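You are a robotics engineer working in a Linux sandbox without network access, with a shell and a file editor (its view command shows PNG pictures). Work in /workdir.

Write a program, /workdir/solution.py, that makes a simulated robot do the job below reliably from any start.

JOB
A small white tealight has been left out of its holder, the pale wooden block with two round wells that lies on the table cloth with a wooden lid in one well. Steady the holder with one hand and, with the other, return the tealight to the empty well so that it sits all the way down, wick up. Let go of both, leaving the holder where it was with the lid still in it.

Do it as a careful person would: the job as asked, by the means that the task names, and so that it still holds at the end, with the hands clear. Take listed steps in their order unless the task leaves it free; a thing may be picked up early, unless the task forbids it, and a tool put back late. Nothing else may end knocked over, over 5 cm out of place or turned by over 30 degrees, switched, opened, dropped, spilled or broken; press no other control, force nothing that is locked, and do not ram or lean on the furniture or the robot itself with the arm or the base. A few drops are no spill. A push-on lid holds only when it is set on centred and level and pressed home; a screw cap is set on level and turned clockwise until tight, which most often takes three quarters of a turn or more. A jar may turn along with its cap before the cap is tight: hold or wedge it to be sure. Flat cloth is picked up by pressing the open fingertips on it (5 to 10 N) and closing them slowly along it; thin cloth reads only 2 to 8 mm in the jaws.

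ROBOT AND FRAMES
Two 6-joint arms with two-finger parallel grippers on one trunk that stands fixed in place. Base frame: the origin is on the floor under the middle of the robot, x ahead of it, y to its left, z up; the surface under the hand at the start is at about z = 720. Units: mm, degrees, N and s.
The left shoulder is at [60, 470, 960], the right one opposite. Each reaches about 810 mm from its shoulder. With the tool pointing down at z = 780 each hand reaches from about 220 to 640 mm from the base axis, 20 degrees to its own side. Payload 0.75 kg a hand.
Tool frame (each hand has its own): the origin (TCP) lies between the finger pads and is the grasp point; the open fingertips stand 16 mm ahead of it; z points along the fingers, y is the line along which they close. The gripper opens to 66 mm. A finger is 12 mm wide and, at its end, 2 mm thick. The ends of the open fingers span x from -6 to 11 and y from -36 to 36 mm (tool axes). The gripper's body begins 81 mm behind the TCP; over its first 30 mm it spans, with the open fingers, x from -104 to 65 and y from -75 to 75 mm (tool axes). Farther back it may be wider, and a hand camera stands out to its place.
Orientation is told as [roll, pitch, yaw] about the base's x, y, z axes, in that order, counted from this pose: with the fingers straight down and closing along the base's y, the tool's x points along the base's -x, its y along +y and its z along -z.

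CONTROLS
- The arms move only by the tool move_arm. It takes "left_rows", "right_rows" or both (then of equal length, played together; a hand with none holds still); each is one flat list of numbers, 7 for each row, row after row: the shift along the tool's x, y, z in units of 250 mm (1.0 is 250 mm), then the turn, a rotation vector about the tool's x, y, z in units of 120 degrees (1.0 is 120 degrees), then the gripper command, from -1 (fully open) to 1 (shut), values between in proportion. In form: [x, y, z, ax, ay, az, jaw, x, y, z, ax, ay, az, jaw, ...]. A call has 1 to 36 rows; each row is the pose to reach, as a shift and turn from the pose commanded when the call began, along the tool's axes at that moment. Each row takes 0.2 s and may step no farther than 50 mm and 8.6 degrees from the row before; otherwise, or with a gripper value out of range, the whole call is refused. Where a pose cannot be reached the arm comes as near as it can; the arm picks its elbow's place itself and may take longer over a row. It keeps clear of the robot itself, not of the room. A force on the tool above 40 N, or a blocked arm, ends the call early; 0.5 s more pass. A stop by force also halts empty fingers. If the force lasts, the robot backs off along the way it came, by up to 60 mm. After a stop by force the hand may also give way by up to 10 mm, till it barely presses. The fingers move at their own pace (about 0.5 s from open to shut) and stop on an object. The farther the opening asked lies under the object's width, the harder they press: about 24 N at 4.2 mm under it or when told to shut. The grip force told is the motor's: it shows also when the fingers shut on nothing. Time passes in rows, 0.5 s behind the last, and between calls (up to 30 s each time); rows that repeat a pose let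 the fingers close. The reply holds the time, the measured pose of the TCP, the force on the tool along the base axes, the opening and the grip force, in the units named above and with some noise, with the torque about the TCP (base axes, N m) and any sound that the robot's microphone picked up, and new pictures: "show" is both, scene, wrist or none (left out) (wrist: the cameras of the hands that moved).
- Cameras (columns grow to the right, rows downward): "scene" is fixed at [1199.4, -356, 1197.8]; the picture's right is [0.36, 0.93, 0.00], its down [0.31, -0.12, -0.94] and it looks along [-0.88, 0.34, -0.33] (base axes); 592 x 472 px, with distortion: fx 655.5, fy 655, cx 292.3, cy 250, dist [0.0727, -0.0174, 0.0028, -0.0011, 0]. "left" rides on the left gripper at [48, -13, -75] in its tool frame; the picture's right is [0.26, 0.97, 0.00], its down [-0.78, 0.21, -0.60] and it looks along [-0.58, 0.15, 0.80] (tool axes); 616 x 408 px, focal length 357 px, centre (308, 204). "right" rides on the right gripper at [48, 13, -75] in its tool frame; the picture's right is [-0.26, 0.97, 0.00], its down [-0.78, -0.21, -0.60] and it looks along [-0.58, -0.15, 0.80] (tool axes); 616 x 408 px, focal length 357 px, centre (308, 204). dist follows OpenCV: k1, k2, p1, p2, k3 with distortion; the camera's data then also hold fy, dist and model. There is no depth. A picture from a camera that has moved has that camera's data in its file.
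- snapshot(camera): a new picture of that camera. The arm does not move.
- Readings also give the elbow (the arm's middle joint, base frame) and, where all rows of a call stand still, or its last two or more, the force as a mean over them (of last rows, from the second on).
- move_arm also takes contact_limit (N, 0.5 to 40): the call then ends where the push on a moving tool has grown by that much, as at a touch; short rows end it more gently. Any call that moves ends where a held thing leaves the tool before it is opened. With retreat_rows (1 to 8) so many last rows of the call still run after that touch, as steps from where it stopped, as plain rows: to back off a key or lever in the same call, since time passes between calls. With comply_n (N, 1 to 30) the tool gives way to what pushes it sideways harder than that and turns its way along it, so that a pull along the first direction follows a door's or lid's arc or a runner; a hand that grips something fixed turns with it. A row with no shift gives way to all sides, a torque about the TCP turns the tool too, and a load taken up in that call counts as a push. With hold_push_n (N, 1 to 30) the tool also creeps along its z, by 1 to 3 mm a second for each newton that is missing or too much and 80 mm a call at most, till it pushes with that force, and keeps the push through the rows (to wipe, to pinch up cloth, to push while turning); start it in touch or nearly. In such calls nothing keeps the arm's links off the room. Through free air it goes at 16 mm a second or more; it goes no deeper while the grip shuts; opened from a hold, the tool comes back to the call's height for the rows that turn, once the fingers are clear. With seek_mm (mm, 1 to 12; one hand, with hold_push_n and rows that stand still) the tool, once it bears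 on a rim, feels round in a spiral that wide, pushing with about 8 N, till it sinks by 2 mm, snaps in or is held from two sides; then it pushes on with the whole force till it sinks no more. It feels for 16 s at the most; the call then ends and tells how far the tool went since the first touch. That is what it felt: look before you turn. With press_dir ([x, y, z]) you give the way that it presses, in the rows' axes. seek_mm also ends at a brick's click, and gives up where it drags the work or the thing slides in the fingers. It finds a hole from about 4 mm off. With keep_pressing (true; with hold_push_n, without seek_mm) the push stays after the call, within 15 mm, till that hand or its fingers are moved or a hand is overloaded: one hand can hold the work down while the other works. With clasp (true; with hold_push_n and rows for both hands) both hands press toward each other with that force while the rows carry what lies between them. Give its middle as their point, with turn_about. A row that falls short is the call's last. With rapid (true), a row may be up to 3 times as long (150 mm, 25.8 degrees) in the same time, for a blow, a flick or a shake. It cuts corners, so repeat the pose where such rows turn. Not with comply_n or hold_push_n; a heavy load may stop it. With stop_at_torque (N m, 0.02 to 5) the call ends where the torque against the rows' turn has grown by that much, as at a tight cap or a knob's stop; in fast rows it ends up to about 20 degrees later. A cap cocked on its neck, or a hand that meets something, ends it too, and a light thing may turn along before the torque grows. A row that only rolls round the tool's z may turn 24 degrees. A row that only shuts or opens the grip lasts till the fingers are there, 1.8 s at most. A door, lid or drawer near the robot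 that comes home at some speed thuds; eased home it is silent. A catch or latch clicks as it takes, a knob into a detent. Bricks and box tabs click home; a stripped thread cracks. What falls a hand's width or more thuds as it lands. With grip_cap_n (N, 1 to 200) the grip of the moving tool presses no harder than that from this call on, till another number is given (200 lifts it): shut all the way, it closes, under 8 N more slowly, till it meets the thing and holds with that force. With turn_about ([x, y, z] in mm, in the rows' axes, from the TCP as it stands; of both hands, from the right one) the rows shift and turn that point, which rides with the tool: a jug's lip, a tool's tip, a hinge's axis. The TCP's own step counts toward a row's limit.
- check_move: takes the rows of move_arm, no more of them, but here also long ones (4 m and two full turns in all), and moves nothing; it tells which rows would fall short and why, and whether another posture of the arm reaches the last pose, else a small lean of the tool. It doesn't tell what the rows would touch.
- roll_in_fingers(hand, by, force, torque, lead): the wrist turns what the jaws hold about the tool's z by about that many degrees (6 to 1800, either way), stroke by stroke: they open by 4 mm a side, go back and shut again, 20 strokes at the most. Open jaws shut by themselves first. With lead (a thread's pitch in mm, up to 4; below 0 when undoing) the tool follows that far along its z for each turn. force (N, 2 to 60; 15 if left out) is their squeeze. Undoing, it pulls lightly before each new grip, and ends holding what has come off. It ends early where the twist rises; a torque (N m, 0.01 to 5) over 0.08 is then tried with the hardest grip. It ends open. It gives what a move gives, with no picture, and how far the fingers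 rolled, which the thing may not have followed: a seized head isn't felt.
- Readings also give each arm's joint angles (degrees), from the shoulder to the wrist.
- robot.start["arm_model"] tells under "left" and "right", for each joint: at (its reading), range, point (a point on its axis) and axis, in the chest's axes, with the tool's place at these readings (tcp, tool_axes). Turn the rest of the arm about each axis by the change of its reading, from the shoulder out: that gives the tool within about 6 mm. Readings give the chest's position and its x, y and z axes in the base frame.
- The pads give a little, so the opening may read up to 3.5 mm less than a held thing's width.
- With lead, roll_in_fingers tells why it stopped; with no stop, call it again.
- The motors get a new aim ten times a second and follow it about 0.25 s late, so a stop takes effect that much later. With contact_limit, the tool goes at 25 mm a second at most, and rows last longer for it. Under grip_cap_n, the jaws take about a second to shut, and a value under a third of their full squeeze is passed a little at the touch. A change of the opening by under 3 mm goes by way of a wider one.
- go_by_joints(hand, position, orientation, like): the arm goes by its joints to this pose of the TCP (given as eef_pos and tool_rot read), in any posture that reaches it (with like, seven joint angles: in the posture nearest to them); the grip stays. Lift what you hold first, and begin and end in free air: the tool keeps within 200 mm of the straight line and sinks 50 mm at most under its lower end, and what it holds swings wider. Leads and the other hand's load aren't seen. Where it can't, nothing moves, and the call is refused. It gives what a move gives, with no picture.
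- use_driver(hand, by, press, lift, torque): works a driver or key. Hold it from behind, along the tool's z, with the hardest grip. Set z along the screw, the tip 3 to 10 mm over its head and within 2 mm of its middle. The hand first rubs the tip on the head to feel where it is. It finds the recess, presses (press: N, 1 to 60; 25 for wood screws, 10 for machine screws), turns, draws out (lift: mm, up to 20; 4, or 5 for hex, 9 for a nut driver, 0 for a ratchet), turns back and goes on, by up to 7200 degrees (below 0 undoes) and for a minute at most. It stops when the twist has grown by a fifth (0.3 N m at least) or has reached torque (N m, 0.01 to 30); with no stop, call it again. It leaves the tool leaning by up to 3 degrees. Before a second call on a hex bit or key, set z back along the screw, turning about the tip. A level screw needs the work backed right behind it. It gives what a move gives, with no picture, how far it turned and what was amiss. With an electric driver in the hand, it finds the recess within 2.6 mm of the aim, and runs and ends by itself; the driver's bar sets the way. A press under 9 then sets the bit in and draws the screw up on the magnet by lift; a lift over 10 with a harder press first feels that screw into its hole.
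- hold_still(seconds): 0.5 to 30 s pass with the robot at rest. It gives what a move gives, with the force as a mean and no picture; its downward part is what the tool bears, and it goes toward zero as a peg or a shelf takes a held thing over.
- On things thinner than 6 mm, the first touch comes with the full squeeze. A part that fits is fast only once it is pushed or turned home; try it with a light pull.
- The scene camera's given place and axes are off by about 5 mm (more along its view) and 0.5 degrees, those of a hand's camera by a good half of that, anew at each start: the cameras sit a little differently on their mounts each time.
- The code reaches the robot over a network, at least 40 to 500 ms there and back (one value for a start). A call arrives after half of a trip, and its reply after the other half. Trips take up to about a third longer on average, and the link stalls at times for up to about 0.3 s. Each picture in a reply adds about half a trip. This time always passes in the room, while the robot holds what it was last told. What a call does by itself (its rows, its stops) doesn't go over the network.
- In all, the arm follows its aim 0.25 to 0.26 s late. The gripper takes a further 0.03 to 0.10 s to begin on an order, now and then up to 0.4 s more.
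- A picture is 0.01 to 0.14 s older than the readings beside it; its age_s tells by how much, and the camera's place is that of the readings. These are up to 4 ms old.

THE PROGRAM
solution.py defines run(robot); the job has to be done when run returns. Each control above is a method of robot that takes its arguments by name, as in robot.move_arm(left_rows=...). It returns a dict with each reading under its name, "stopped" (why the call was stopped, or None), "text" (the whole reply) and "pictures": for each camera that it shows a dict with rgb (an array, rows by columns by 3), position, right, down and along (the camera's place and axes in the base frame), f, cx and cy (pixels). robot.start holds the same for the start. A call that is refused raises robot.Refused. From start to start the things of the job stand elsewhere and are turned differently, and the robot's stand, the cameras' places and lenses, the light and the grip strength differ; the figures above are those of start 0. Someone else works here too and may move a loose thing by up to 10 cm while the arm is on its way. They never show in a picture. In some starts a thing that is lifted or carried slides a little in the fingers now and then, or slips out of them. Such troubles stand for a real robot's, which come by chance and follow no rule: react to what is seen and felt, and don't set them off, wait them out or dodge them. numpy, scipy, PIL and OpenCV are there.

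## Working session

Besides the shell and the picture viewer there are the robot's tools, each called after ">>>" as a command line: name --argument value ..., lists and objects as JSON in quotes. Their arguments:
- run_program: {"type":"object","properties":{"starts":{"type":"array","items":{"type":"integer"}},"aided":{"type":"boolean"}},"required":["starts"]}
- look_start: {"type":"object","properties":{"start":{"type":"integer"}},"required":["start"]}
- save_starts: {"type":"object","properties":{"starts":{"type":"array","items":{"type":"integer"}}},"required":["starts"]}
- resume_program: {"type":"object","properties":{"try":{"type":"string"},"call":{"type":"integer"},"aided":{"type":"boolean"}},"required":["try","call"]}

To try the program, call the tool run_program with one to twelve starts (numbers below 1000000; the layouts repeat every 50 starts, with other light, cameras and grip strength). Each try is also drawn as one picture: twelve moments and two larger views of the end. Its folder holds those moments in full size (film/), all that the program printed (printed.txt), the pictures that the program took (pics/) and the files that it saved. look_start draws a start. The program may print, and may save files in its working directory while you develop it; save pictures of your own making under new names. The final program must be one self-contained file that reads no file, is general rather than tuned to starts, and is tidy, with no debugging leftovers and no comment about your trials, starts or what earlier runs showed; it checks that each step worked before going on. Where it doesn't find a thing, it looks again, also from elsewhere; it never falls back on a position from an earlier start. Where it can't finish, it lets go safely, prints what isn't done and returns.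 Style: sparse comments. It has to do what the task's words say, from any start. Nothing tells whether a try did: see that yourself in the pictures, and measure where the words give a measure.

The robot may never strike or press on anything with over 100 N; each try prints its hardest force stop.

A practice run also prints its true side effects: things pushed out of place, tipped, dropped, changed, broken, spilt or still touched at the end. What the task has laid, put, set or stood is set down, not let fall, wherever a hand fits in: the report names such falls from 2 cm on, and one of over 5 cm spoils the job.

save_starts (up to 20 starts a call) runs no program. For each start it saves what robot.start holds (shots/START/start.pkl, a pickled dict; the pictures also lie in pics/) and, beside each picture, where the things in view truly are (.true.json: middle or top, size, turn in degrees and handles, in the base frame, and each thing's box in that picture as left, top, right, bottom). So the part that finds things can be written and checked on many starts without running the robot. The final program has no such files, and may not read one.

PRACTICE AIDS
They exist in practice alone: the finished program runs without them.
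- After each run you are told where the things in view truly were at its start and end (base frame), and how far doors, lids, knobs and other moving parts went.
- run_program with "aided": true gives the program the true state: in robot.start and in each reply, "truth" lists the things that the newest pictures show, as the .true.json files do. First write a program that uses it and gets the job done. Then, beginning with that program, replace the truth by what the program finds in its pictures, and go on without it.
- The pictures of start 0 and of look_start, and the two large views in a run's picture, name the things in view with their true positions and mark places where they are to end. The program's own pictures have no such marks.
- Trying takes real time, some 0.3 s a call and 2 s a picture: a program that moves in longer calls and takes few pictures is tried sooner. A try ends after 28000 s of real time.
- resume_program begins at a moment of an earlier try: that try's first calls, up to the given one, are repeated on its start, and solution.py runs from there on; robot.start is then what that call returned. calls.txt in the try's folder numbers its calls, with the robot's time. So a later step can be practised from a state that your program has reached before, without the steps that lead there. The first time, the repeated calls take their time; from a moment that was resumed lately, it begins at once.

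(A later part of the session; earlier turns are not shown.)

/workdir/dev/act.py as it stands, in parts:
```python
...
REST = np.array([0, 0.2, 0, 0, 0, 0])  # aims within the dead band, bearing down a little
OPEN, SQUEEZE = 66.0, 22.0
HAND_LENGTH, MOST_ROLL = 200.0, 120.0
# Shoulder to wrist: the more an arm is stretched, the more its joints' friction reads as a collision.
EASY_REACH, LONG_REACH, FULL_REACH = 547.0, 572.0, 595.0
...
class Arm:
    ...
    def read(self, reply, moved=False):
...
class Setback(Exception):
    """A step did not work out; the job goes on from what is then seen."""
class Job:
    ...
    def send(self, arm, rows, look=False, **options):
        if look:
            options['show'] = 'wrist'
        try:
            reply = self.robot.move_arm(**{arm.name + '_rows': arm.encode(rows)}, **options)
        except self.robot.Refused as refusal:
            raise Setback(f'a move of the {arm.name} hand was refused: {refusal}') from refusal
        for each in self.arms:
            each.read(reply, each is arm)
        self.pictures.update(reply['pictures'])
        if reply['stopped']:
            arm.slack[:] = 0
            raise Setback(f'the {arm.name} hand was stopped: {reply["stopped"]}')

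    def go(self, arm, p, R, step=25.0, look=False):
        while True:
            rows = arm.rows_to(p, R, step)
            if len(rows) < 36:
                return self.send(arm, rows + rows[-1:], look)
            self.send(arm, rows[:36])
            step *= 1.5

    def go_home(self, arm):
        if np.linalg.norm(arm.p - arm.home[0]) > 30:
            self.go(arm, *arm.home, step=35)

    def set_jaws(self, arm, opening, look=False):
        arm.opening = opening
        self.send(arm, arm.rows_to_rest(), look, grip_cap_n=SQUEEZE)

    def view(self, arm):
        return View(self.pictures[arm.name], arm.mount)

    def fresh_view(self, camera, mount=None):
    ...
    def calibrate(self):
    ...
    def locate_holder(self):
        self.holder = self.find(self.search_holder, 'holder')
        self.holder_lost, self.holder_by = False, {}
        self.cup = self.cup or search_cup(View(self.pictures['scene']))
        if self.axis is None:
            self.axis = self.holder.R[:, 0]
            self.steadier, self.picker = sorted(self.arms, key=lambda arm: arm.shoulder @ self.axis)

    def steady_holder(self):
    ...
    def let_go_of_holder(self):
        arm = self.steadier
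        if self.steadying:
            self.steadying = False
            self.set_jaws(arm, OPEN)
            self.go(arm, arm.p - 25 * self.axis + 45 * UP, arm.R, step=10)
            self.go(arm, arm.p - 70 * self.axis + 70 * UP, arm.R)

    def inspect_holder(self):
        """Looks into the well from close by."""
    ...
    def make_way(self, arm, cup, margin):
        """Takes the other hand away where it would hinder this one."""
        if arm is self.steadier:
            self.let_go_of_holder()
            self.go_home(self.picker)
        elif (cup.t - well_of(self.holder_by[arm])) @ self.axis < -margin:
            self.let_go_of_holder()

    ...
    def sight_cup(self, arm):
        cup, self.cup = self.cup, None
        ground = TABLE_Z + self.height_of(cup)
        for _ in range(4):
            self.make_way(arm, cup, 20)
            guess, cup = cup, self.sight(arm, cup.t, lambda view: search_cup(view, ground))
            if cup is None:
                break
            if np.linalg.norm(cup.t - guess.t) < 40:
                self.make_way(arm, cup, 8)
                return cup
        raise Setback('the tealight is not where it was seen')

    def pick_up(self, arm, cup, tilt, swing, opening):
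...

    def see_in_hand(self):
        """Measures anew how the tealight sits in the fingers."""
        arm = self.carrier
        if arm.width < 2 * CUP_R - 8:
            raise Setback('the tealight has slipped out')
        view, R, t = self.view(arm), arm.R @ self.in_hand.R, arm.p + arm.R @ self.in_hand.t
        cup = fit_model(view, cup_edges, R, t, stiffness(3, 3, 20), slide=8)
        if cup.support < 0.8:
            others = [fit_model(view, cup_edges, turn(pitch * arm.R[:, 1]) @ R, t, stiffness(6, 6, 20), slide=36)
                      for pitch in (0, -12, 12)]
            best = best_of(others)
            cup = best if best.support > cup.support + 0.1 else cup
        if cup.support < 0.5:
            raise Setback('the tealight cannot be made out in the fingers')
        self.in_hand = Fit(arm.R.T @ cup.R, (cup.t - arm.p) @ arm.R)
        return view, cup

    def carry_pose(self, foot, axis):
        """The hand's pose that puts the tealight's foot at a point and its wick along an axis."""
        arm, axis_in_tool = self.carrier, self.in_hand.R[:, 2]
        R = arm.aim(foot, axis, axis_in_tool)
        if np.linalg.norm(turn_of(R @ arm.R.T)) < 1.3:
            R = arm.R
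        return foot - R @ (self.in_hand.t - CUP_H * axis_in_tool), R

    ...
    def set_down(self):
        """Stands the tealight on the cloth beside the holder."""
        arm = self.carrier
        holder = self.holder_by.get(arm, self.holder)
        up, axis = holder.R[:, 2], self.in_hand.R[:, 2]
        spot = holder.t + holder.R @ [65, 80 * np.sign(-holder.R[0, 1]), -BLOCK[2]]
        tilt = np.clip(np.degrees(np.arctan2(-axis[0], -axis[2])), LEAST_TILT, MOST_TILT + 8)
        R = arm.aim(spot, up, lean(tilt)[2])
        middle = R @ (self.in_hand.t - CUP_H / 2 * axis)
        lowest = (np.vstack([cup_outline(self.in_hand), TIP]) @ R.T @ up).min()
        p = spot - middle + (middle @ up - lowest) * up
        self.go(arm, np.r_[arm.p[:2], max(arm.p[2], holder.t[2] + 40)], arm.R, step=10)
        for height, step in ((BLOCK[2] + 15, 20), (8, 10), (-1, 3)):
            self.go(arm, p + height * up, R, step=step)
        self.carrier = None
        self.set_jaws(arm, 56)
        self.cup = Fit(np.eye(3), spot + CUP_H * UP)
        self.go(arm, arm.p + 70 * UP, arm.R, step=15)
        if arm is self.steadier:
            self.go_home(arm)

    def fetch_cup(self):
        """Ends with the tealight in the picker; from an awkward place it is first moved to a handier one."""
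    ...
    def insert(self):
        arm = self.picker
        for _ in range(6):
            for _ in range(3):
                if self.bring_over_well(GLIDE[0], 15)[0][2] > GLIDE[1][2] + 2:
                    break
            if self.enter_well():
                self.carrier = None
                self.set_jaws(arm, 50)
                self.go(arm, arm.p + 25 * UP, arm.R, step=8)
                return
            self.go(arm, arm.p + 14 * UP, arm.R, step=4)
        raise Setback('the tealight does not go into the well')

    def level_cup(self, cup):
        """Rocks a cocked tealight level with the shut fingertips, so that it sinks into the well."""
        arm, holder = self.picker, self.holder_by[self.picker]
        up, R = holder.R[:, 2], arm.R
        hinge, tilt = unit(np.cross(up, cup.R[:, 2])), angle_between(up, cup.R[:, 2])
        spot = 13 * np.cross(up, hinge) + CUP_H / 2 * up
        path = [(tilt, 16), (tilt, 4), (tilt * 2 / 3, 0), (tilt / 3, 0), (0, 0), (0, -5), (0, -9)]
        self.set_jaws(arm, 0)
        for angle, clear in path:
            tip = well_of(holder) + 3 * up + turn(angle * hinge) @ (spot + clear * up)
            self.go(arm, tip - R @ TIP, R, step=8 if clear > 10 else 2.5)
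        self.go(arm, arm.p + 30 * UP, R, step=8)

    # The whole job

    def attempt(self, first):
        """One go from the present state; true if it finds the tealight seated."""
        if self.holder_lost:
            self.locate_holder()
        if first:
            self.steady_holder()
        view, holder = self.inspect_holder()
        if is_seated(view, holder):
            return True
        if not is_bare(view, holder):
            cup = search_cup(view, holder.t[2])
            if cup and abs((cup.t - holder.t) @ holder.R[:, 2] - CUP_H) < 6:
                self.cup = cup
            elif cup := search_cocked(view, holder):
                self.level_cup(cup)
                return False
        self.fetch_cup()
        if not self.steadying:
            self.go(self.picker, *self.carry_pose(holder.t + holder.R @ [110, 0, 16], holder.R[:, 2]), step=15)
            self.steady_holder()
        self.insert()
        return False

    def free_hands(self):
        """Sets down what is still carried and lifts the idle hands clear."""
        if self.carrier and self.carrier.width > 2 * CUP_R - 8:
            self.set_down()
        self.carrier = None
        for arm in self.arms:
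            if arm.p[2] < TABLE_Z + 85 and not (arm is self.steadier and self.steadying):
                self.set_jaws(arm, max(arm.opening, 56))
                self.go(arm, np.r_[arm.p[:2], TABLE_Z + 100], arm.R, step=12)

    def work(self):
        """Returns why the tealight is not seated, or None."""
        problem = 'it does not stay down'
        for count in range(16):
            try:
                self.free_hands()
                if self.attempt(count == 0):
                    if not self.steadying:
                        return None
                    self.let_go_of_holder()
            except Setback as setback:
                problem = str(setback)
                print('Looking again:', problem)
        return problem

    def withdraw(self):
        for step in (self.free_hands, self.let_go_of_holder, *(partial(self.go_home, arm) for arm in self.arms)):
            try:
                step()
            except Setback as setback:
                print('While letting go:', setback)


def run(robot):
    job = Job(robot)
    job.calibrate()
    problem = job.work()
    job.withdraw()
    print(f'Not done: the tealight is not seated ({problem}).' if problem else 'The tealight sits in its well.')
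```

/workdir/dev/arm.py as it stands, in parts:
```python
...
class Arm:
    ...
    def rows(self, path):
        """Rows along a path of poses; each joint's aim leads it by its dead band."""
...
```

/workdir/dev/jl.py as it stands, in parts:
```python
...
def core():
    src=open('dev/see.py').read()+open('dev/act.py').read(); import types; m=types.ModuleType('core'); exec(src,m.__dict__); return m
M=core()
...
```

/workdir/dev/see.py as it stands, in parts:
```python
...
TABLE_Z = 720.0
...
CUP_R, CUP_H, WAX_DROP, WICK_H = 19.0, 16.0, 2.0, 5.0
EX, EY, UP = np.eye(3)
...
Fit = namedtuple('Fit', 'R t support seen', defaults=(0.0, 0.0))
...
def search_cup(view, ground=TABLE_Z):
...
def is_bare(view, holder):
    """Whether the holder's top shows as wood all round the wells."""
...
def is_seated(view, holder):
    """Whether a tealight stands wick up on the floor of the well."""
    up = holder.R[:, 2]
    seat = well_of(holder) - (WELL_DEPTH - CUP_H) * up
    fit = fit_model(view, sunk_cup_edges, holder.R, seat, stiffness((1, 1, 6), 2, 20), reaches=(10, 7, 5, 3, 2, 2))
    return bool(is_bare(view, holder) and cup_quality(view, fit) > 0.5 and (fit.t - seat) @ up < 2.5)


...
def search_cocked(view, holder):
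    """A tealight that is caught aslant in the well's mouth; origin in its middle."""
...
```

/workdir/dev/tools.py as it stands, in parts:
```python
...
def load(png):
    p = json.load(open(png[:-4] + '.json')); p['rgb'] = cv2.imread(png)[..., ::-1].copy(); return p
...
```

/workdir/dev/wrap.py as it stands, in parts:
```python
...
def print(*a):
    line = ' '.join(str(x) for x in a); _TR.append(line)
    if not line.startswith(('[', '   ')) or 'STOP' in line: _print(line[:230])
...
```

```bash
cd /workdir; python3 - <<'E'
s=open('dev/act.py').read()
def rep(a,b):
    global s
    assert s.count(a)==1,(s.count(a),a)
    s=s.replace(a,b)
rep('''            arm.slack[:] = 0
''','''            arm.slack[:] = 0
            if 'left the tool' in reply['stopped'] and arm is self.carrier:
                self.lose_cup()
''')
rep('''            if len(rows) < 36:
                return self.send(arm, rows + rows[-1:], look)
            self.send(arm, rows[:36])
            step *= 1.5
''','''            if len(rows) < 36:
                break
            self.send(arm, rows[:36])
            step *= 1.5
        self.send(arm, rows + rows[-1:], look)
        if np.linalg.norm(arm.p - p) > 45:
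            raise Setback(f'the {arm.name} hand does not get where it is sent')

    def rise(self, arm, by, step=10.0):
        """Straight up; a hand that was pressing spends the first of its way on easing off."""
        goal = arm.p + by * UP
        for _ in range(3):
            self.go(arm, goal, arm.R, step)
            if arm.p[2] > goal[2] - 8:
                break
''')
rep('''                self.make_way(arm, cup, 8)
                return cup
''','''                self.make_way(arm, cup, 8)
                return cup
            self.failed_swings = []
''')
rep('''        if arm.width < 2 * CUP_R - 8:
            raise Setback('the tealight has slipped out')
''','''        if arm.width < 2 * CUP_R - 8:
            self.lose_cup()
            raise Setback('the tealight has slipped out')
''')
rep('''    def see_in_hand(self):''','''    def lose_cup(self):
        self.cup, self.carrier = Fit(np.eye(3), np.r_[self.carrier.p[:2], TABLE_Z + CUP_H]), None

    def see_in_hand(self):''')
rep("        self.go(arm, arm.p + 70 * UP, arm.R, step=15)\n","        self.rise(arm, 70)\n")
rep("                self.go(arm, arm.p + 25 * UP, arm.R, step=8)\n","                self.rise(arm, 25, 8)\n")
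rep("            self.go(arm, arm.p + 14 * UP, arm.R, step=4)\n","            self.rise(arm, 14, 4)\n")
rep("        self.go(arm, arm.p + 30 * UP, R, step=8)\n","        self.rise(arm, 30, 8)\n")
rep("                self.go(arm, np.r_[arm.p[:2], TABLE_Z + 100], arm.R, step=12)\n","                self.rise(arm, TABLE_Z + 100 - arm.p[2])\n")
a=s.index("    def attempt(self, first):"); b=s.index("    def free_hands(self):")
s=s[:a]+'''    def put_back(self, view, holder):
        """One go at seating the tealight, from what this view of the holder shows."""
        if not is_bare(view, holder):
            cup = search_cup(view, holder.t[2])
            if cup and abs((cup.t - holder.t) @ holder.R[:, 2] - CUP_H) < 6:
                self.cup = cup
            elif cup := search_cocked(view, holder):
                return self.level_cup(cup)
        self.fetch_cup()
        if not self.steadying:
            self.go(self.picker, *self.carry_pose(holder.t + holder.R @ [110, 0, 16], holder.R[:, 2]), step=15)
            self.steady_holder()
        self.insert()

'''+s[b:]
a=s.index("    def work(self):"); b=s.index("    def withdraw(self):")
s=s[:a]+'''    def work(self):
        """Returns None once the tealight is seen seated in the released holder, else what went wrong last."""
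        problem = 'it does not stay down'
        for count in range(MOST_TRIES + 2):
            try:
                if count == 0:
                    self.calibrate()
                self.free_hands()
                if self.holder_lost:
                    self.locate_holder()
                if count == 0:
                    self.steady_holder()
                view, holder = self.inspect_holder()
                if not is_seated(view, holder):
                    if count < MOST_TRIES:
                        self.put_back(view, holder)
                elif self.steadying:
                    self.let_go_of_holder()
                else:
                    return None
            except Setback as setback:
                problem = str(setback)
                print('Looking again:', problem)
        return problem

'''+s[b:]
rep("    job.calibrate()\n","")
rep("OPEN, SQUEEZE = 66.0, 22.0\n","OPEN, SQUEEZE = 66.0, 22.0\nMOST_TRIES = 14\n")
open('dev/act.py','w').write(s)
E
cat dev/see.py dev/act.py dev/wrap.py > solution.py; python3 -c "import solution"
```

```text
(no output)
```

>>> run_program --starts '[111,6,17,18,19,15,63,67,68,69,112,113]' --aided true

```text
start 111: the program ran to its end; ended at 103 s after 41 calls; force stops 0; side effects: none; picture: runs/015_start111/film.png
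truly, at the start (base frame, mm): wooden holder block middle [420.0, -100.0, 736.0], turned -90.0 degrees; tealight middle [325.0, 106.0, 728.0], turned -156.0 degrees; block top [420.0, -79.0, 735.0], turned -90.0 degrees; round wooden lid middle [420.0, -122.0, 740.0], turned -90.0 degrees; beeswax block middle [650.0, -280.0, 732.0], turned -78.0 degrees; felt waxing block middle [600.0, 130.0, 735.0], turned -98.0 degrees; sanding block middle [670.0, -150.0, 735.0], turned -15.0 degrees; foil wrapping sheet middle [410.0, -500.0, 721.0], its own corners [[338.0, -405.0, 721.0], [324.0, -584.0, 720.0], [484.0, -595.0, 720.0], [495.0, -417.0, 721.0]], 100% lying open
truly, at the end (base frame, mm): wooden holder block middle [422.0, -100.0, 736.0], turned -89.0 degrees; tealight middle [421.0, -79.0, 743.0], turned -151.0 degrees; block top [422.0, -79.0, 735.0], turned -89.0 degrees; round wooden lid middle [423.0, -122.0, 740.0], turned -89.0 degrees; beeswax block middle [650.0, -280.0, 732.0], turned -78.0 degrees; sanding block middle [670.0, -150.0, 735.0], turned -15.0 degrees; foil wrapping sheet middle [410.0, -500.0, 721.0], its own corners [[338.0, -405.0, 721.0], [324.0, -584.0, 720.0], [484.0, -595.0, 720.0], [495.0, -417.0, 721.0]], 100% lying open
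The tealight sits in its well.

start 6: the program ran to its end; ended at 92 s after 40 calls; force stops 0; side effects: none; picture: runs/015_start6/film.png
truly, at the start (base frame, mm): wooden holder block middle [420.0, -50.0, 736.0], turned -90.0 degrees; tealight middle [499.0, 2.0, 728.0], turned -60.0 degrees; block top [420.0, -29.0, 735.0], turned -90.0 degrees; round wooden lid middle [420.0, -72.0, 740.0], turned -90.0 degrees; foil wrapping sheet middle [410.0, -450.0, 721.0], its own corners [[338.0, -355.0, 721.0], [324.0, -534.0, 720.0], [484.0, -545.0, 720.0], [495.0, -367.0, 721.0]], 100% lying open; felt waxing block middle [600.0, 180.0, 735.0], turned -98.0 degrees; beeswax block middle [650.0, -230.0, 732.0], turned -78.0 degrees; sanding block middle [670.0, -100.0, 735.0], turned -15.0 degrees
truly, at the end (base frame, mm): wooden holder block middle [421.0, -50.0, 736.0], turned -90.0 degrees; tealight middle [421.0, -29.0, 743.0], turned -63.0 degrees; block top [421.0, -29.0, 735.0], turned -90.0 degrees; round wooden lid middle [421.0, -72.0, 740.0], turned -90.0 degrees; foil wrapping sheet middle [410.0, -450.0, 721.0], its own corners [[338.0, -355.0, 721.0], [324.0, -534.0, 720.0], [484.0, -545.0, 720.0], [495.0, -367.0, 721.0]], 100% lying open; felt waxing block middle [600.0, 180.0, 735.0], turned -98.0 degrees; beeswax block middle [650.0, -230.0, 732.0], turned -78.0 degrees; sanding block middle [670.0, -100.0, 735.0], turned -15.0 degrees
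The tealight sits in its well.

start 17: the program ran to its end; ended at 99 s after 40 calls; force stops 0; side effects: none; picture: runs/015_start17/film.png
truly, at the start (base frame, mm): wooden holder block middle [470.0, -100.0, 736.0], turned -90.0 degrees; tealight middle [536.0, 82.0, 728.0], turned 117.0 degrees; block top [470.0, -79.0, 735.0], turned -90.0 degrees; felt waxing block middle [650.0, 130.0, 735.0], turned -98.0 degrees; round wooden lid middle [470.0, -122.0, 740.0], turned -90.0 degrees
truly, at the end (base frame, mm): wooden holder block middle [472.0, -100.0, 736.0], turned -89.0 degrees; tealight middle [472.0, -78.0, 743.0], turned 101.0 degrees; block top [471.0, -79.0, 735.0], turned -89.0 degrees; round wooden lid middle [472.0, -122.0, 740.0], turned -89.0 degrees; felt waxing block middle [650.0, 130.0, 735.0], turned -98.0 degrees
The tealight sits in its well.

start 18: the program ran to its end; ended at 89 s after 40 calls; force stops 0; side effects: none; picture: runs/015_start18/film.png
truly, at the start (base frame, mm): wooden holder block middle [420.0, -50.0, 736.0], turned -90.0 degrees; tealight middle [495.0, 132.0, 728.0], turned -109.0 degrees; block top [420.0, -29.0, 735.0], turned -90.0 degrees; round wooden lid middle [420.0, -72.0, 740.0], turned -90.0 degrees; felt waxing block middle [600.0, 180.0, 735.0], turned -98.0 degrees; sanding block middle [670.0, -100.0, 735.0], turned -15.0 degrees; beeswax block middle [650.0, -230.0, 732.0], turned -78.0 degrees
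truly, at the end (base frame, mm): wooden holder block middle [421.0, -48.0, 736.0], turned -90.0 degrees; tealight middle [420.0, -26.0, 743.0], turned -120.0 degrees; block top [420.0, -27.0, 735.0], turned -90.0 degrees; round wooden lid middle [421.0, -69.0, 740.0], turned -90.0 degrees; felt waxing block middle [600.0, 180.0, 735.0], turned -98.0 degrees; sanding block middle [670.0, -100.0, 735.0], turned -15.0 degrees; beeswax block middle [650.0, -230.0, 732.0], turned -78.0 degrees
The tealight sits in its well.

start 19: the program ran to its end; ended at 257 s after 91 calls; force stops 0; side effects: none; picture: runs/015_start19/film.png
truly, at the start (base frame, mm): wooden holder block middle [370.0, 0.0, 736.0], turned -90.0 degrees; tealight middle [339.0, 164.0, 728.0], turned 113.0 degrees; block top [370.0, 21.0, 735.0], turned -90.0 degrees; round wooden lid middle [370.0, -22.0, 740.0], turned -90.0 degrees; felt waxing block middle [550.0, 230.0, 735.0], turned -98.0 degrees; sanding block middle [620.0, -50.0, 735.0], turned -15.0 degrees; beeswax block middle [600.0, -180.0, 732.0], turned -78.0 degrees; foil wrapping sheet middle [360.0, -400.0, 721.0], its own corners [[288.0, -305.0, 721.0], [274.0, -484.0, 720.0], [434.0, -495.0, 720.0], [445.0, -317.0, 721.0]], 100% lying open
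truly, at the end (base frame, mm): wooden holder block middle [369.0, 0.0, 736.0], turned -90.0 degrees; tealight middle [369.0, 22.0, 743.0], turned 97.0 degrees; block top [369.0, 21.0, 735.0], turned -90.0 degrees; round wooden lid middle [369.0, -22.0, 740.0], turned -90.0 degrees; sanding block middle [620.0, -50.0, 735.0], turned -15.0 degrees; beeswax block middle [600.0, -180.0, 732.0], turned -78.0 degrees; foil wrapping sheet middle [360.0, -400.0, 721.0], its own corners [[288.0, -305.0, 721.0], [274.0, -484.0, 720.0], [434.0, -495.0, 720.0], [445.0, -317.0, 721.0]], 100% lying open
Looking again: the tealight is no longer where it was
Looking again: the left hand does not get where it is sent
Looking again: the left hand does not get where it is sent
Looking again: the left hand does not get where it is sent
The tealight sits in its well.

start 15: the program ran to its end; ended at 110 s after 43 calls; force stops 0; side effects: none; picture: runs/015_start15/film.png
truly, at the start (base frame, mm): wooden holder block middle [470.0, -50.0, 736.0], turned -90.0 degrees; tealight middle [494.0, 85.0, 728.0], turned -35.0 degrees; block top [470.0, -29.0, 735.0], turned -90.0 degrees; round wooden lid middle [470.0, -72.0, 740.0], turned -90.0 degrees; felt waxing block middle [650.0, 180.0, 735.0], turned -98.0 degrees
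truly, at the end (base frame, mm): wooden holder block middle [471.0, -50.0, 736.0], turned -90.0 degrees; tealight middle [471.0, -28.0, 743.0], turned -43.0 degrees; block top [471.0, -29.0, 735.0], turned -90.0 degrees; round wooden lid middle [471.0, -72.0, 740.0], turned -90.0 degrees; felt waxing block middle [650.0, 180.0, 735.0], turned -98.0 degrees
The tealight sits in its well.

start 63: the program ran to its end; ended at 90 s after 39 calls; force stops 0; side effects: none; picture: runs/015_start63/film.png
truly, at the start (base frame, mm): wooden holder block middle [470.0, -50.0, 736.0], turned -90.0 degrees; tealight middle [567.0, 49.0, 728.0], turned 108.0 degrees; block top [470.0, -29.0, 735.0], turned -90.0 degrees; round wooden lid middle [470.0, -72.0, 740.0], turned -90.0 degrees; felt waxing block middle [650.0, 180.0, 735.0], turned -98.0 degrees
truly, at the end (base frame, mm): wooden holder block middle [469.0, -51.0, 736.0], turned -90.0 degrees; tealight middle [469.0, -29.0, 743.0], turned 99.0 degrees; block top [469.0, -30.0, 735.0], turned -90.0 degrees; round wooden lid middle [469.0, -73.0, 740.0], turned -90.0 degrees; felt waxing block middle [650.0, 180.0, 735.0], turned -98.0 degrees
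The tealight sits in its well.

start 67: the program ran to its end; ended at 88 s after 38 calls; force stops 0; side effects: none; picture: runs/015_start67/film.png
truly, at the start (base frame, mm): wooden holder block middle [470.0, -100.0, 736.0], turned -90.0 degrees; tealight middle [536.0, 82.0, 728.0], turned 117.0 degrees; block top [470.0, -79.0, 735.0], turned -90.0 degrees; round wooden lid middle [470.0, -122.0, 740.0], turned -90.0 degrees; felt waxing block middle [650.0, 130.0, 735.0], turned -98.0 degrees; foil wrapping sheet middle [460.0, -500.0, 721.0], its own corners [[388.0, -405.0, 721.0], [374.0, -584.0, 720.0], [534.0, -595.0, 720.0], [545.0, -417.0, 721.0]], 100% lying open; beeswax block middle [700.0, -280.0, 732.0], turned -78.0 degrees
truly, at the end (base frame, mm): wooden holder block middle [469.0, -100.0, 736.0], turned -90.0 degrees; tealight middle [469.0, -78.0, 743.0], turned 103.0 degrees; block top [469.0, -78.0, 735.0], turned -90.0 degrees; round wooden lid middle [469.0, -121.0, 740.0], turned -90.0 degrees; felt waxing block middle [650.0, 130.0, 735.0], turned -98.0 degrees; foil wrapping sheet middle [460.0, -500.0, 721.0], its own corners [[388.0, -405.0, 721.0], [374.0, -584.0, 720.0], [534.0, -595.0, 720.0], [545.0, -417.0, 721.0]], 100% lying open; beeswax block middle [700.0, -280.0, 732.0], turned -78.0 degrees
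The tealight sits in its well.

start 68: the program ran to its end; ended at 112 s after 42 calls; force stops 0; side effects: none; picture: runs/015_start68/film.png
truly, at the start (base frame, mm): wooden holder block middle [420.0, -50.0, 736.0], turned -90.0 degrees; tealight middle [495.0, 132.0, 728.0], turned -109.0 degrees; block top [420.0, -29.0, 735.0], turned -90.0 degrees; round wooden lid middle [420.0, -72.0, 740.0], turned -90.0 degrees; felt waxing block middle [600.0, 180.0, 735.0], turned -98.0 degrees; beeswax block middle [650.0, -230.0, 732.0], turned -78.0 degrees; sanding block middle [670.0, -100.0, 735.0], turned -15.0 degrees; foil wrapping sheet middle [410.0, -450.0, 721.0], its own corners [[338.0, -355.0, 721.0], [324.0, -534.0, 720.0], [484.0, -545.0, 720.0], [495.0, -367.0, 721.0]], 100% lying open
truly, at the end (base frame, mm): wooden holder block middle [423.0, -49.0, 736.0], turned -89.0 degrees; tealight middle [422.0, -28.0, 743.0], turned -128.0 degrees; block top [422.0, -28.0, 735.0], turned -89.0 degrees; round wooden lid middle [423.0, -71.0, 740.0], turned -90.0 degrees; beeswax block middle [650.0, -230.0, 732.0], turned -78.0 degrees; felt waxing block middle [600.0, 180.0, 735.0], turned -98.0 degrees; sanding block middle [670.0, -100.0, 735.0], turned -15.0 degrees; foil wrapping sheet middle [410.0, -450.0, 721.0], its own corners [[338.0, -355.0, 721.0], [324.0, -534.0, 720.0], [484.0, -545.0, 720.0], [495.0, -367.0, 721.0]], 100% lying open
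Looking again: the tealight is no longer where it was
The tealight sits in its well.

start 69: the program ran to its end; ended at 118 s after 44 calls; force stops 0; side effects: none; picture: runs/015_start69/film.png
truly, at the start (base frame, mm): wooden holder block middle [370.0, 0.0, 736.0], turned -90.0 degrees; tealight middle [339.0, 164.0, 728.0], turned 113.0 degrees; block top [370.0, 21.0, 735.0], turned -90.0 degrees; round wooden lid middle [370.0, -22.0, 740.0], turned -90.0 degrees; beeswax block middle [600.0, -180.0, 732.0], turned -78.0 degrees; sanding block middle [620.0, -50.0, 735.0], turned -15.0 degrees; felt waxing block middle [550.0, 230.0, 735.0], turned -98.0 degrees; foil wrapping sheet middle [360.0, -400.0, 721.0], its own corners [[288.0, -305.0, 721.0], [274.0, -484.0, 720.0], [434.0, -495.0, 720.0], [445.0, -317.0, 721.0]], 100% lying open; small carton middle [741.0, -377.0, 775.0], turned -87.0 degrees
truly, at the end (base frame, mm): wooden holder block middle [369.0, 0.0, 736.0], turned -89.0 degrees; tealight middle [369.0, 22.0, 743.0], turned 113.0 degrees; block top [369.0, 22.0, 735.0], turned -89.0 degrees; round wooden lid middle [370.0, -21.0, 740.0], turned -89.0 degrees; beeswax block middle [600.0, -180.0, 732.0], turned -78.0 degrees; sanding block middle [620.0, -50.0, 735.0], turned -15.0 degrees; felt waxing block middle [550.0, 230.0, 735.0], turned -98.0 degrees; foil wrapping sheet middle [360.0, -400.0, 721.0], its own corners [[288.0, -305.0, 721.0], [274.0, -484.0, 720.0], [434.0, -495.0, 720.0], [445.0, -317.0, 721.0]], 100% lying open; small carton middle [741.0, -377.0, 775.0], turned -87.0 degrees
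Looking again: the tealight is no longer where it was
The tealight sits in its well.

start 112: the program ran to its end; ended at 98 s after 36 calls; force stops 0; side effects: none; picture: runs/015_start112/film.png
truly, at the start (base frame, mm): wooden holder block middle [420.0, -50.0, 736.0], turned -90.0 degrees; tealight middle [535.0, 46.0, 728.0], turned 174.0 degrees; block top [420.0, -29.0, 735.0], turned -90.0 degrees; round wooden lid middle [420.0, -72.0, 740.0], turned -90.0 degrees; foil wrapping sheet middle [410.0, -450.0, 721.0], its own corners [[338.0, -355.0, 721.0], [324.0, -534.0, 720.0], [484.0, -545.0, 720.0], [495.0, -367.0, 721.0]], 100% lying open; beeswax block middle [650.0, -230.0, 732.0], turned -78.0 degrees; sanding block middle [670.0, -100.0, 735.0], turned -15.0 degrees; felt waxing block middle [600.0, 180.0, 735.0], turned -98.0 degrees
truly, at the end (base frame, mm): wooden holder block middle [421.0, -50.0, 736.0], turned -90.0 degrees; tealight middle [421.0, -28.0, 743.0], turned 163.0 degrees; block top [421.0, -28.0, 735.0], turned -90.0 degrees; round wooden lid middle [422.0, -71.0, 740.0], turned -89.0 degrees; foil wrapping sheet middle [410.0, -450.0, 721.0], its own corners [[338.0, -355.0, 721.0], [324.0, -534.0, 720.0], [484.0, -545.0, 720.0], [495.0, -367.0, 721.0]], 100% lying open; beeswax block middle [650.0, -230.0, 732.0], turned -78.0 degrees; sanding block middle [670.0, -100.0, 735.0], turned -15.0 degrees; felt waxing block middle [600.0, 180.0, 735.0], turned -98.0 degrees
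truly, parts that move: inspection lamp switch slides from 0 (shut) to 2 (open) mm: -0 at the start, -0 to -0 on the way, -0 at the end
The tealight sits in its well.

start 113: the program ran to its end; ended at 196 s after 83 calls; force stops 0; side effects: none; picture: runs/015_start113/film.png
truly, at the start (base frame, mm): wooden holder block middle [470.0, -50.0, 736.0], turned -90.0 degrees; tealight middle [567.0, 49.0, 728.0], turned 108.0 degrees; block top [470.0, -29.0, 735.0], turned -90.0 degrees; round wooden lid middle [470.0, -72.0, 740.0], turned -90.0 degrees; foil wrapping sheet middle [460.0, -450.0, 721.0], its own corners [[388.0, -355.0, 721.0], [374.0, -534.0, 720.0], [534.0, -545.0, 720.0], [545.0, -367.0, 721.0]], 100% lying open; beeswax block middle [700.0, -230.0, 732.0], turned -78.0 degrees; felt waxing block middle [650.0, 180.0, 735.0], turned -98.0 degrees
truly, at the end (base frame, mm): wooden holder block middle [470.0, -50.0, 736.0], turned -90.0 degrees; tealight middle [470.0, -28.0, 743.0], turned 138.0 degrees; block top [469.0, -29.0, 735.0], turned -90.0 degrees; round wooden lid middle [469.0, -72.0, 740.0], turned -90.0 degrees; foil wrapping sheet middle [460.0, -450.0, 721.0], its own corners [[388.0, -355.0, 721.0], [374.0, -534.0, 720.0], [534.0, -545.0, 720.0], [545.0, -367.0, 721.0]], 100% lying open; beeswax block middle [700.0, -230.0, 732.0], turned -78.0 degrees; felt waxing block middle [650.0, 180.0, 735.0], turned -98.0 degrees
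Looking again: the tealight is no longer where it was
The tealight sits in its well.
```

```bash
cd /workdir; grep -v "truth" runs/015_start19/trace.txt | sed -n 8,110p | cut -c1-170; python3 - <<'E'
import pickle,re
st,log=pickle.load(open('runs/015_start19/log.pkl','rb'))
for n,(fn,kw,r) in enumerate(log,1):
    m=[l for l in r['text'].split('\n') if 'reach' in l or 'clear' in l or 'short' in l]
    if m or 8<n<40: print(n,r.get('left_joint angles'),m)
E
```

```text
[5] close_in [372.6   0.4 751.8] ax [1.6 0.5] 1.00/1.00
[6] set_jaws right 0 -> 44.5
[7] go left [333.5  79.7 826.5] miss [-0.1  2.5 -6.2] [1.1 0.  0. ] q5 13
[7] search_holder [369.5  -0.7 743.8] ax [-0.2 -2.5] 0.99/0.93
[8] go left [352.5  46.7 790.8] miss [ 1.3 -1.1  2.6] [-0.2  0.1  0.2] q5 12
[8] inspect_holder [369.1  -0.6 746.2] ax [-0.1 -2.7] 0.98/0.85
   seated False [-0.3  0.2 -5. ] 0.07 [21.  38.2]
[8] plan_grip (np.float64(31.0), 0, 58)
[9] go left [279.1 217.7 811.8] miss [ 0.5 -1.7 -0.5] [-0.6 -0.4 -0.2] q5 -5
[9] sight_cup [336.9 162.4 730.4] ax [ 0.2 -2.4] 0.90/1.00
[9] plan_grip (np.float64(31.0), 0, 58)
[10] go left [314.1 188.1 783.4] miss [0.2 0.3 0.4] [-0.1  0.1  0.6] q5 -3
Looking again: the tealight is no longer where it was
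[11] set_jaws left 58 -> 58.0
[12] go left [313.1 189.5 820. ] miss [ 0.2 -1.4  0.3] [-0.3 -0.1 -0. ] q5 5
[13] go left [352.1  46.8 793.2] miss [-1.4  2.3 -2.5] [0.6 0.3 0.2] q5 12
[13] inspect_holder [369.8  -0.8 745.7] ax [-0.1 -2.7] 0.98/0.91
   seated False [0.1 0.  6. ] 0.10 [12.6 41.9]
[13] plan_grip (np.float64(31.0), -15, 58)
[14] go left [290.1 214.4 805.4] miss [ 1.1 -0.3  0.1] [-0.6 -0.3 -0.6] q5 -6
[15] go left [235.6 168.2 804. ] miss [17.7 11.3 -0.2] [-0.2 -0.4  3.2] q5 -6
[15] sight_cup [271.4 106.2 730. ] ax [-0.1 -1.9] 0.93/1.00
[15] plan_grip (np.float64(31.0), 0, 58)
Looking again: the left hand does not get where it is sent
[17] set_jaws left 58 -> 58.0
[18] go left [252.7 180.3 820. ] miss [-1.2  0.   1. ] [ 0.  -0.2 -0.2] q5 -1
[19] go left [352.8  46.6 792.7] miss [ 2.3  1.1 -2.1] [0.4 0.4 0.5] q5 13
[19] inspect_holder [369.5  -0.9 745.7] ax [-0.1 -2.7] 0.99/0.84
   seated False [-0.3  0.3 -4.9] 0.07 [17.9 38. ]
[19] plan_grip (np.float64(31.0), -15, 58)
[20] go left [236.2 166.7 805. ] miss [ 6.9 -6.   2.4] [-0.9 -0.4  0.4] q5 -5
[20] sight_cup [273.3 107.2 730.2] ax [-0.4 -2.2] 0.92/1.00
[20] plan_grip (np.float64(31.0), -15, 58)
[21] go left [264.3 140.2 783.2] miss [-21.5  20.7  24.4] [-3.2 -0.4 16.8] q5 -5
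Looking again: the left hand does not get where it is sent
[23] go left [352.5  46.6 792.8] miss [-0.8 -0.3  4.7] [-0.1  0.3 -0.3] q5 13
[23] inspect_holder [369.3  -0.9 745.3] ax [-0.  -2.6] 0.99/0.88
   seated False [-0.3  0.2 -4. ] 0.06 [22.1 38.8]
[23] plan_grip (np.float64(31.0), 15, 58)
Looking again: the left hand does not get where it is sent
[25] set_jaws left 66.0 -> 65.9
[26] go left [274.  125.5 820. ] miss [0.2 0.1 0.4] [-0.1  0.  -0.1] q5 4
[27] go left [352.3  46.5 792.3] miss [-0.5  0.7 -1. ] [ 0.2  0.1 -0. ] q5 12
[27] inspect_holder [369.5  -1.2 745.7] ax [ 0.  -2.6] 0.98/0.88
   seated False [-0.4  0.3 -4.6] 0.07 [21.  37.5]
[29] set_jaws right 66.0 -> 65.9
[30] go right [371.  -59.5 794.2] miss [-2.   0.3 -0.9] [-0.1 -0.1  0.2] q5 38
[31] go right [ 365.5 -129.1  864. ] miss [-1.7 -0.1  2. ] [0.4 0.4 0.1] q5 44
[32] go left [ 430.3  300.3 1036.1] miss [-0.2  1.9 -0.2] [-0.9  0.2 -0.1] q5 88
[33] go right [283.4 -59.4 920.3] miss [ 4.4 -1.5 -2.3] [-0.5 -0.6 -0. ] q5 74
[35] go left [274.  200.5 870. ] miss [ 2.1  1.2 -0.3] [ 0.4 -0.7 -0.1] q5 11
[36] go left [428.8 185.  870. ] miss [-2.   0.4 -3. ] [0.2 0.6 0.2] q5 19
[37] go left [412.3  49.  870. ] miss [-0.3 -0.4 -1.5] [ 0.1 -0.1  0.2] q5 27
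[38] go left [279.1  40.2 870. ] miss [14.3  8.  -2.8] [-0.6  1.9  5.2] q5 20
[39] go left [ 430.3  300.3 1036.1] miss [  2.7 -22.2  10.7] [-0.1 -1.7 -5.4] q5 90
[40] go right [ 274.  -200.5  870. ] miss [-0.6 -0.1  1.5] [ 0.5  0.  -0.9] q5 11
[41] go right [ 428.8 -185.   870. ] miss [-2.7 -0.7 -2.4] [-0.2  0.5  0.2] q5 19
[42] go right [412.2 -49.  870. ] miss [ 3.2 -1.1 -2.9] [-0.5 -0.3 -0.3] q5 27
[43] go right [279.1 -40.2 870. ] miss [-0.6  0.6  3.1] [ 0.2 -0.5  0.3] q5 20
[43] find tealight [279.4 113.4 739. ] ax [ 1.2 -2.2] 0.96/1.00
[43] plan_grip (np.float64(31.0), 15, 58)
[44] go right [254.7  47.9 814. ] miss [ 1.5 -0.5 -3.6] [-0.4 -0.  -0.2] q5 20
[44] sight_cup [276.8 110.1 736.7] ax [ 0.9 -2.1] 0.95/1.00
[44] plan_grip (np.float64(31.0), 15, 58)
[45] go right [272.9  72.3 787.2] miss [-1.1 -1.  -1.5] [-0.3  0.4 -0.1] q5 23
[46] go right [275.3  92.2 765.9] miss [ 1.4 -0.5 -1. ] [-0.1 -0.2  0.5] q5 23
[47] go right [275.  101.5 753.3] miss [0.5 1.7 0.9] [ 0.  -0.2 -0.1] q5 24
[48] go right [274.8 104.3 746.6] miss [-3.  -1.4 -1. ] [-0.   0.4 -0.1] q5 24
[48] close_in [275.6 108.3 736.9] ax [ 0.3 -1.1] 0.89/1.00
[49] set_jaws right 0 -> 36.7
[49] see_in_hand [ 0.4  1.  10.4] ax [-29.7   0. ] 0.00/0.00 sup 0.91 w 36.7
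[50] go right [273.  103.6 796.2] miss [-0.1 -0.5  0.1] [ 0.1 -0.2  0.2] q5 28
[50] see_in_hand [ 0.4  1.  10.7] ax [-29.6   0. ] 0.00/0.00 sup 0.95 w 36.7
[51] go right [272.9 103.1 796.3] miss [-0.1 -0.1  0.4] [0. 0. 0.] q5 28
[52] go right [295.7  64.4 793.8] miss [1.  1.  0.9] [-0.   0.2  0.1] q5 24
[53] go right [294.6  64.1 753. ] miss [ 0.4 -1.8 -1.9] [-0.3  0.1 -0.2] q5 19
[54] go right [294.3  64.  744. ] miss [0.7 1.9 2.9] [ 0.2 -0.6 -0.2] q5 18
[55] set_jaws right 56 -> 55.7
[56] go right [293.9  66.  816.5] miss [0.1 0.7 1.9] [ 0.1 -0.2  0. ] q5 26
[57] go right [283.4 -59.4 920.3] miss [ 0.2 -0.7 -2.1] [0.2 0.3 0.3] q5 74
[57] plan_grip (np.float64(31.0), 0, 58)
[58] go left [259.6 129.3 810.5] miss [3.9 1.8 0.6] [ 0.6 -0.6 -0.2] q5 2
[58] sight_cup [296.   70.1 729.7] ax [-1.  -2.8] 0.92/1.00
[58] plan_grip (np.float64(31.0), 0, 58)
[59] go left [278.9  99.9 782.7] miss [-0.9  0.9 -1.3] [0.3 0.  0.4] q5 3
[60] go left [287.8  82.1 762.3] miss [-0.4 -1.1 -0.1] [-0.3 -0.3 -0.2] q5 2
[61] go left [291.4  73.8 749.1] miss [ 0.5 -0.1 -0.6] [ 0.1  0.1 -0.2] q5 2
[62] go left [292.4  71.2 742.5] miss [ 0.2 -0.2 -0.2] [-0.1  0.2  0.2] q5 1
[62] close_in [293.9  67.4 732.8] ax [-0.7 -2.7] 0.84/0.91
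[63] set_jaws left 0 -> 36.7
[63] see_in_hand [ 1.6 -0.4 10.2] ax [-29.3  -0.5] 0.00/0.00 sup 0.82 w 36.7
[64] go left [294.2  71.7 792.2] miss [-1.9  1.5 -1.2] [ 0.3 -0.   0.1] q5 9
[64] see_in_hand [ 0.9 -0.4 10.7] ax [-28.8  -0.2] 0.00/0.00 sup 0.83 w 36.7
[65] go left [370.1 110.6 792.5] miss [ 0.  -1.8  1.4] [-0.4  0.3 -0.1] q5 12
[66] go right [ 368.8 -114.1  819.2] miss [-0.8  1.4  3.7] [ 0.3  0.5 -0. ] q5 42
[66] search_holder [373.3  -0.4 750.9] ax [1.8 0.6] 0.98/0.88
[67] go right [370.4 -77.2 786.2] miss [ 0.9 -0.5 -1.2] [ 0.1 -0.  -0.1] q5 40
[68] go right [370.5 -50.9 763.1] miss [-0.2 -1.5 -0.3] [-0.4  0.3 -0.1] q5 38
[69] go right [370.6 -34.7 748. ] miss [ 0.9  0.1 -1.4] [-0.2 -0.4  0. ] q5 37
[69] close_in [372.1   0.1 751.7] ax [1.6 0.6] 1.00/0.99
[70] set_jaws right 0 -> 44.5
[71] go left [366.9  31.8 788.9] miss [-1.1  1.9 -2.3] [ 0.3  0.2 -0. ] q5 19
[71] see_in_hand [ 1.2 -0.3 10.7] ax [-28.7  -0.8] 0.00/0.00 sup 0.89 w 36.7
9 [49.1, 7.3, 0.0, 146.2, -1.3, -5.3, 1.2] []
10 [48.0, 17.9, 0.0, 135.7, 2.4, -2.8, -4.6] []
11 [48.0, 17.9, 0.0, 135.7, 3.5, -2.2, -6.2] []
12 [48.1, 10.7, 0.0, 135.2, -1.6, 5.2, -1.0] []
13 [55.5, 31.6, 0.0, 105.8, -1.2, 12.4, 1.4] []
14 [47.6, 9.8, 0.0, 144.4, -6.2, -5.8, 5.4] []
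15 [56.5, 10.6, 0.0, 143.5, 1.8, -5.5, -2.1] ["left hand out of reach, approached as far as the arm can: row 4 (row 4: the arm would meet the robot's body; short by 7.0 mm and 1.0 degrees)"]
16 [56.5, 10.6, 0.0, 143.4, 2.0, -5.5, -2.1] ["left hand out of reach, approached as far as the arm can: row 2 (row 2: the arm would meet the robot's body; short by 12.0 mm and 2.0 degrees)"]
17 [56.3, 10.6, 0.0, 143.4, -2.0, -5.0, 1.6] []
18 [56.5, 6.5, 0.0, 143.3, -4.4, -0.9, 3.9] []
19 [55.1, 32.1, 0.0, 104.9, -0.4, 12.6, 0.6] []
20 [59.3, 11.0, 0.0, 141.6, -1.4, -4.6, 1.3] ["left hand out of reach, approached as far as the arm can: row 10 (row 10: the arm would meet the robot's body; short by 4.0 mm and 0.0 degrees)"]
21 [59.5, 10.9, 0.0, 141.7, 1.9, -4.6, -1.8] ["left hand out of reach, approached as far as the arm can: row 1 (row 1: the arm would meet the robot's body; short by 8.0 mm and 1.0 degrees)"]
22 [59.5, 10.9, 0.0, 141.7, -1.6, -4.6, 0.6] ["left hand out of reach, approached as far as the arm can: row 2 (row 2: the arm would meet the robot's body; short by 9.0 mm and 2.0 degrees)"]
23 [55.2, 31.0, 0.0, 105.6, 2.5, 12.6, -2.6] []
24 [58.2, 17.2, 0.0, 131.1, -13.8, 0.9, 14.2] ["left hand out of reach, approached as far as the arm can: row 6 (row 6: the arm can't take that pose from this posture; short by 14.0 mm and 0.0 degrees)"]
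25 [58.2, 17.1, 0.0, 131.1, -14.3, 0.9, 14.6] []
26 [58.2, 13.9, 0.0, 130.9, -2.5, 4.3, 2.7] []
27 [55.4, 31.7, 0.0, 105.7, 0.1, 11.9, -0.2] []
28 None []
29 [55.3, 31.8, 0.0, 105.6, 0.6, 11.9, -0.6] []
30 [55.3, 31.8, 0.0, 105.5, 0.6, 11.9, -0.6] []
31 [55.3, 31.8, 0.0, 105.5, 0.7, 11.9, -0.6] []
32 [24.0, 9.4, 0.0, 82.5, 0.9, 88.4, 23.7] []
33 [23.9, 9.5, 0.0, 82.5, 0.9, 88.4, 23.7] []
34 None []
35 [51.5, -3.7, 0.0, 141.5, -2.9, 11.2, 2.2] []
36 [37.8, 15.0, 0.0, 115.5, 0.0, 19.1, 0.3] []
37 [50.2, 27.6, 0.0, 94.3, -0.6, 27.2, 0.6] []
38 [61.1, 17.5, 0.0, 111.5, -0.1, 20.3, 3.8] []
39 [27.6, 11.1, 0.0, 78.3, -0.7, 89.7, 22.0] []
```

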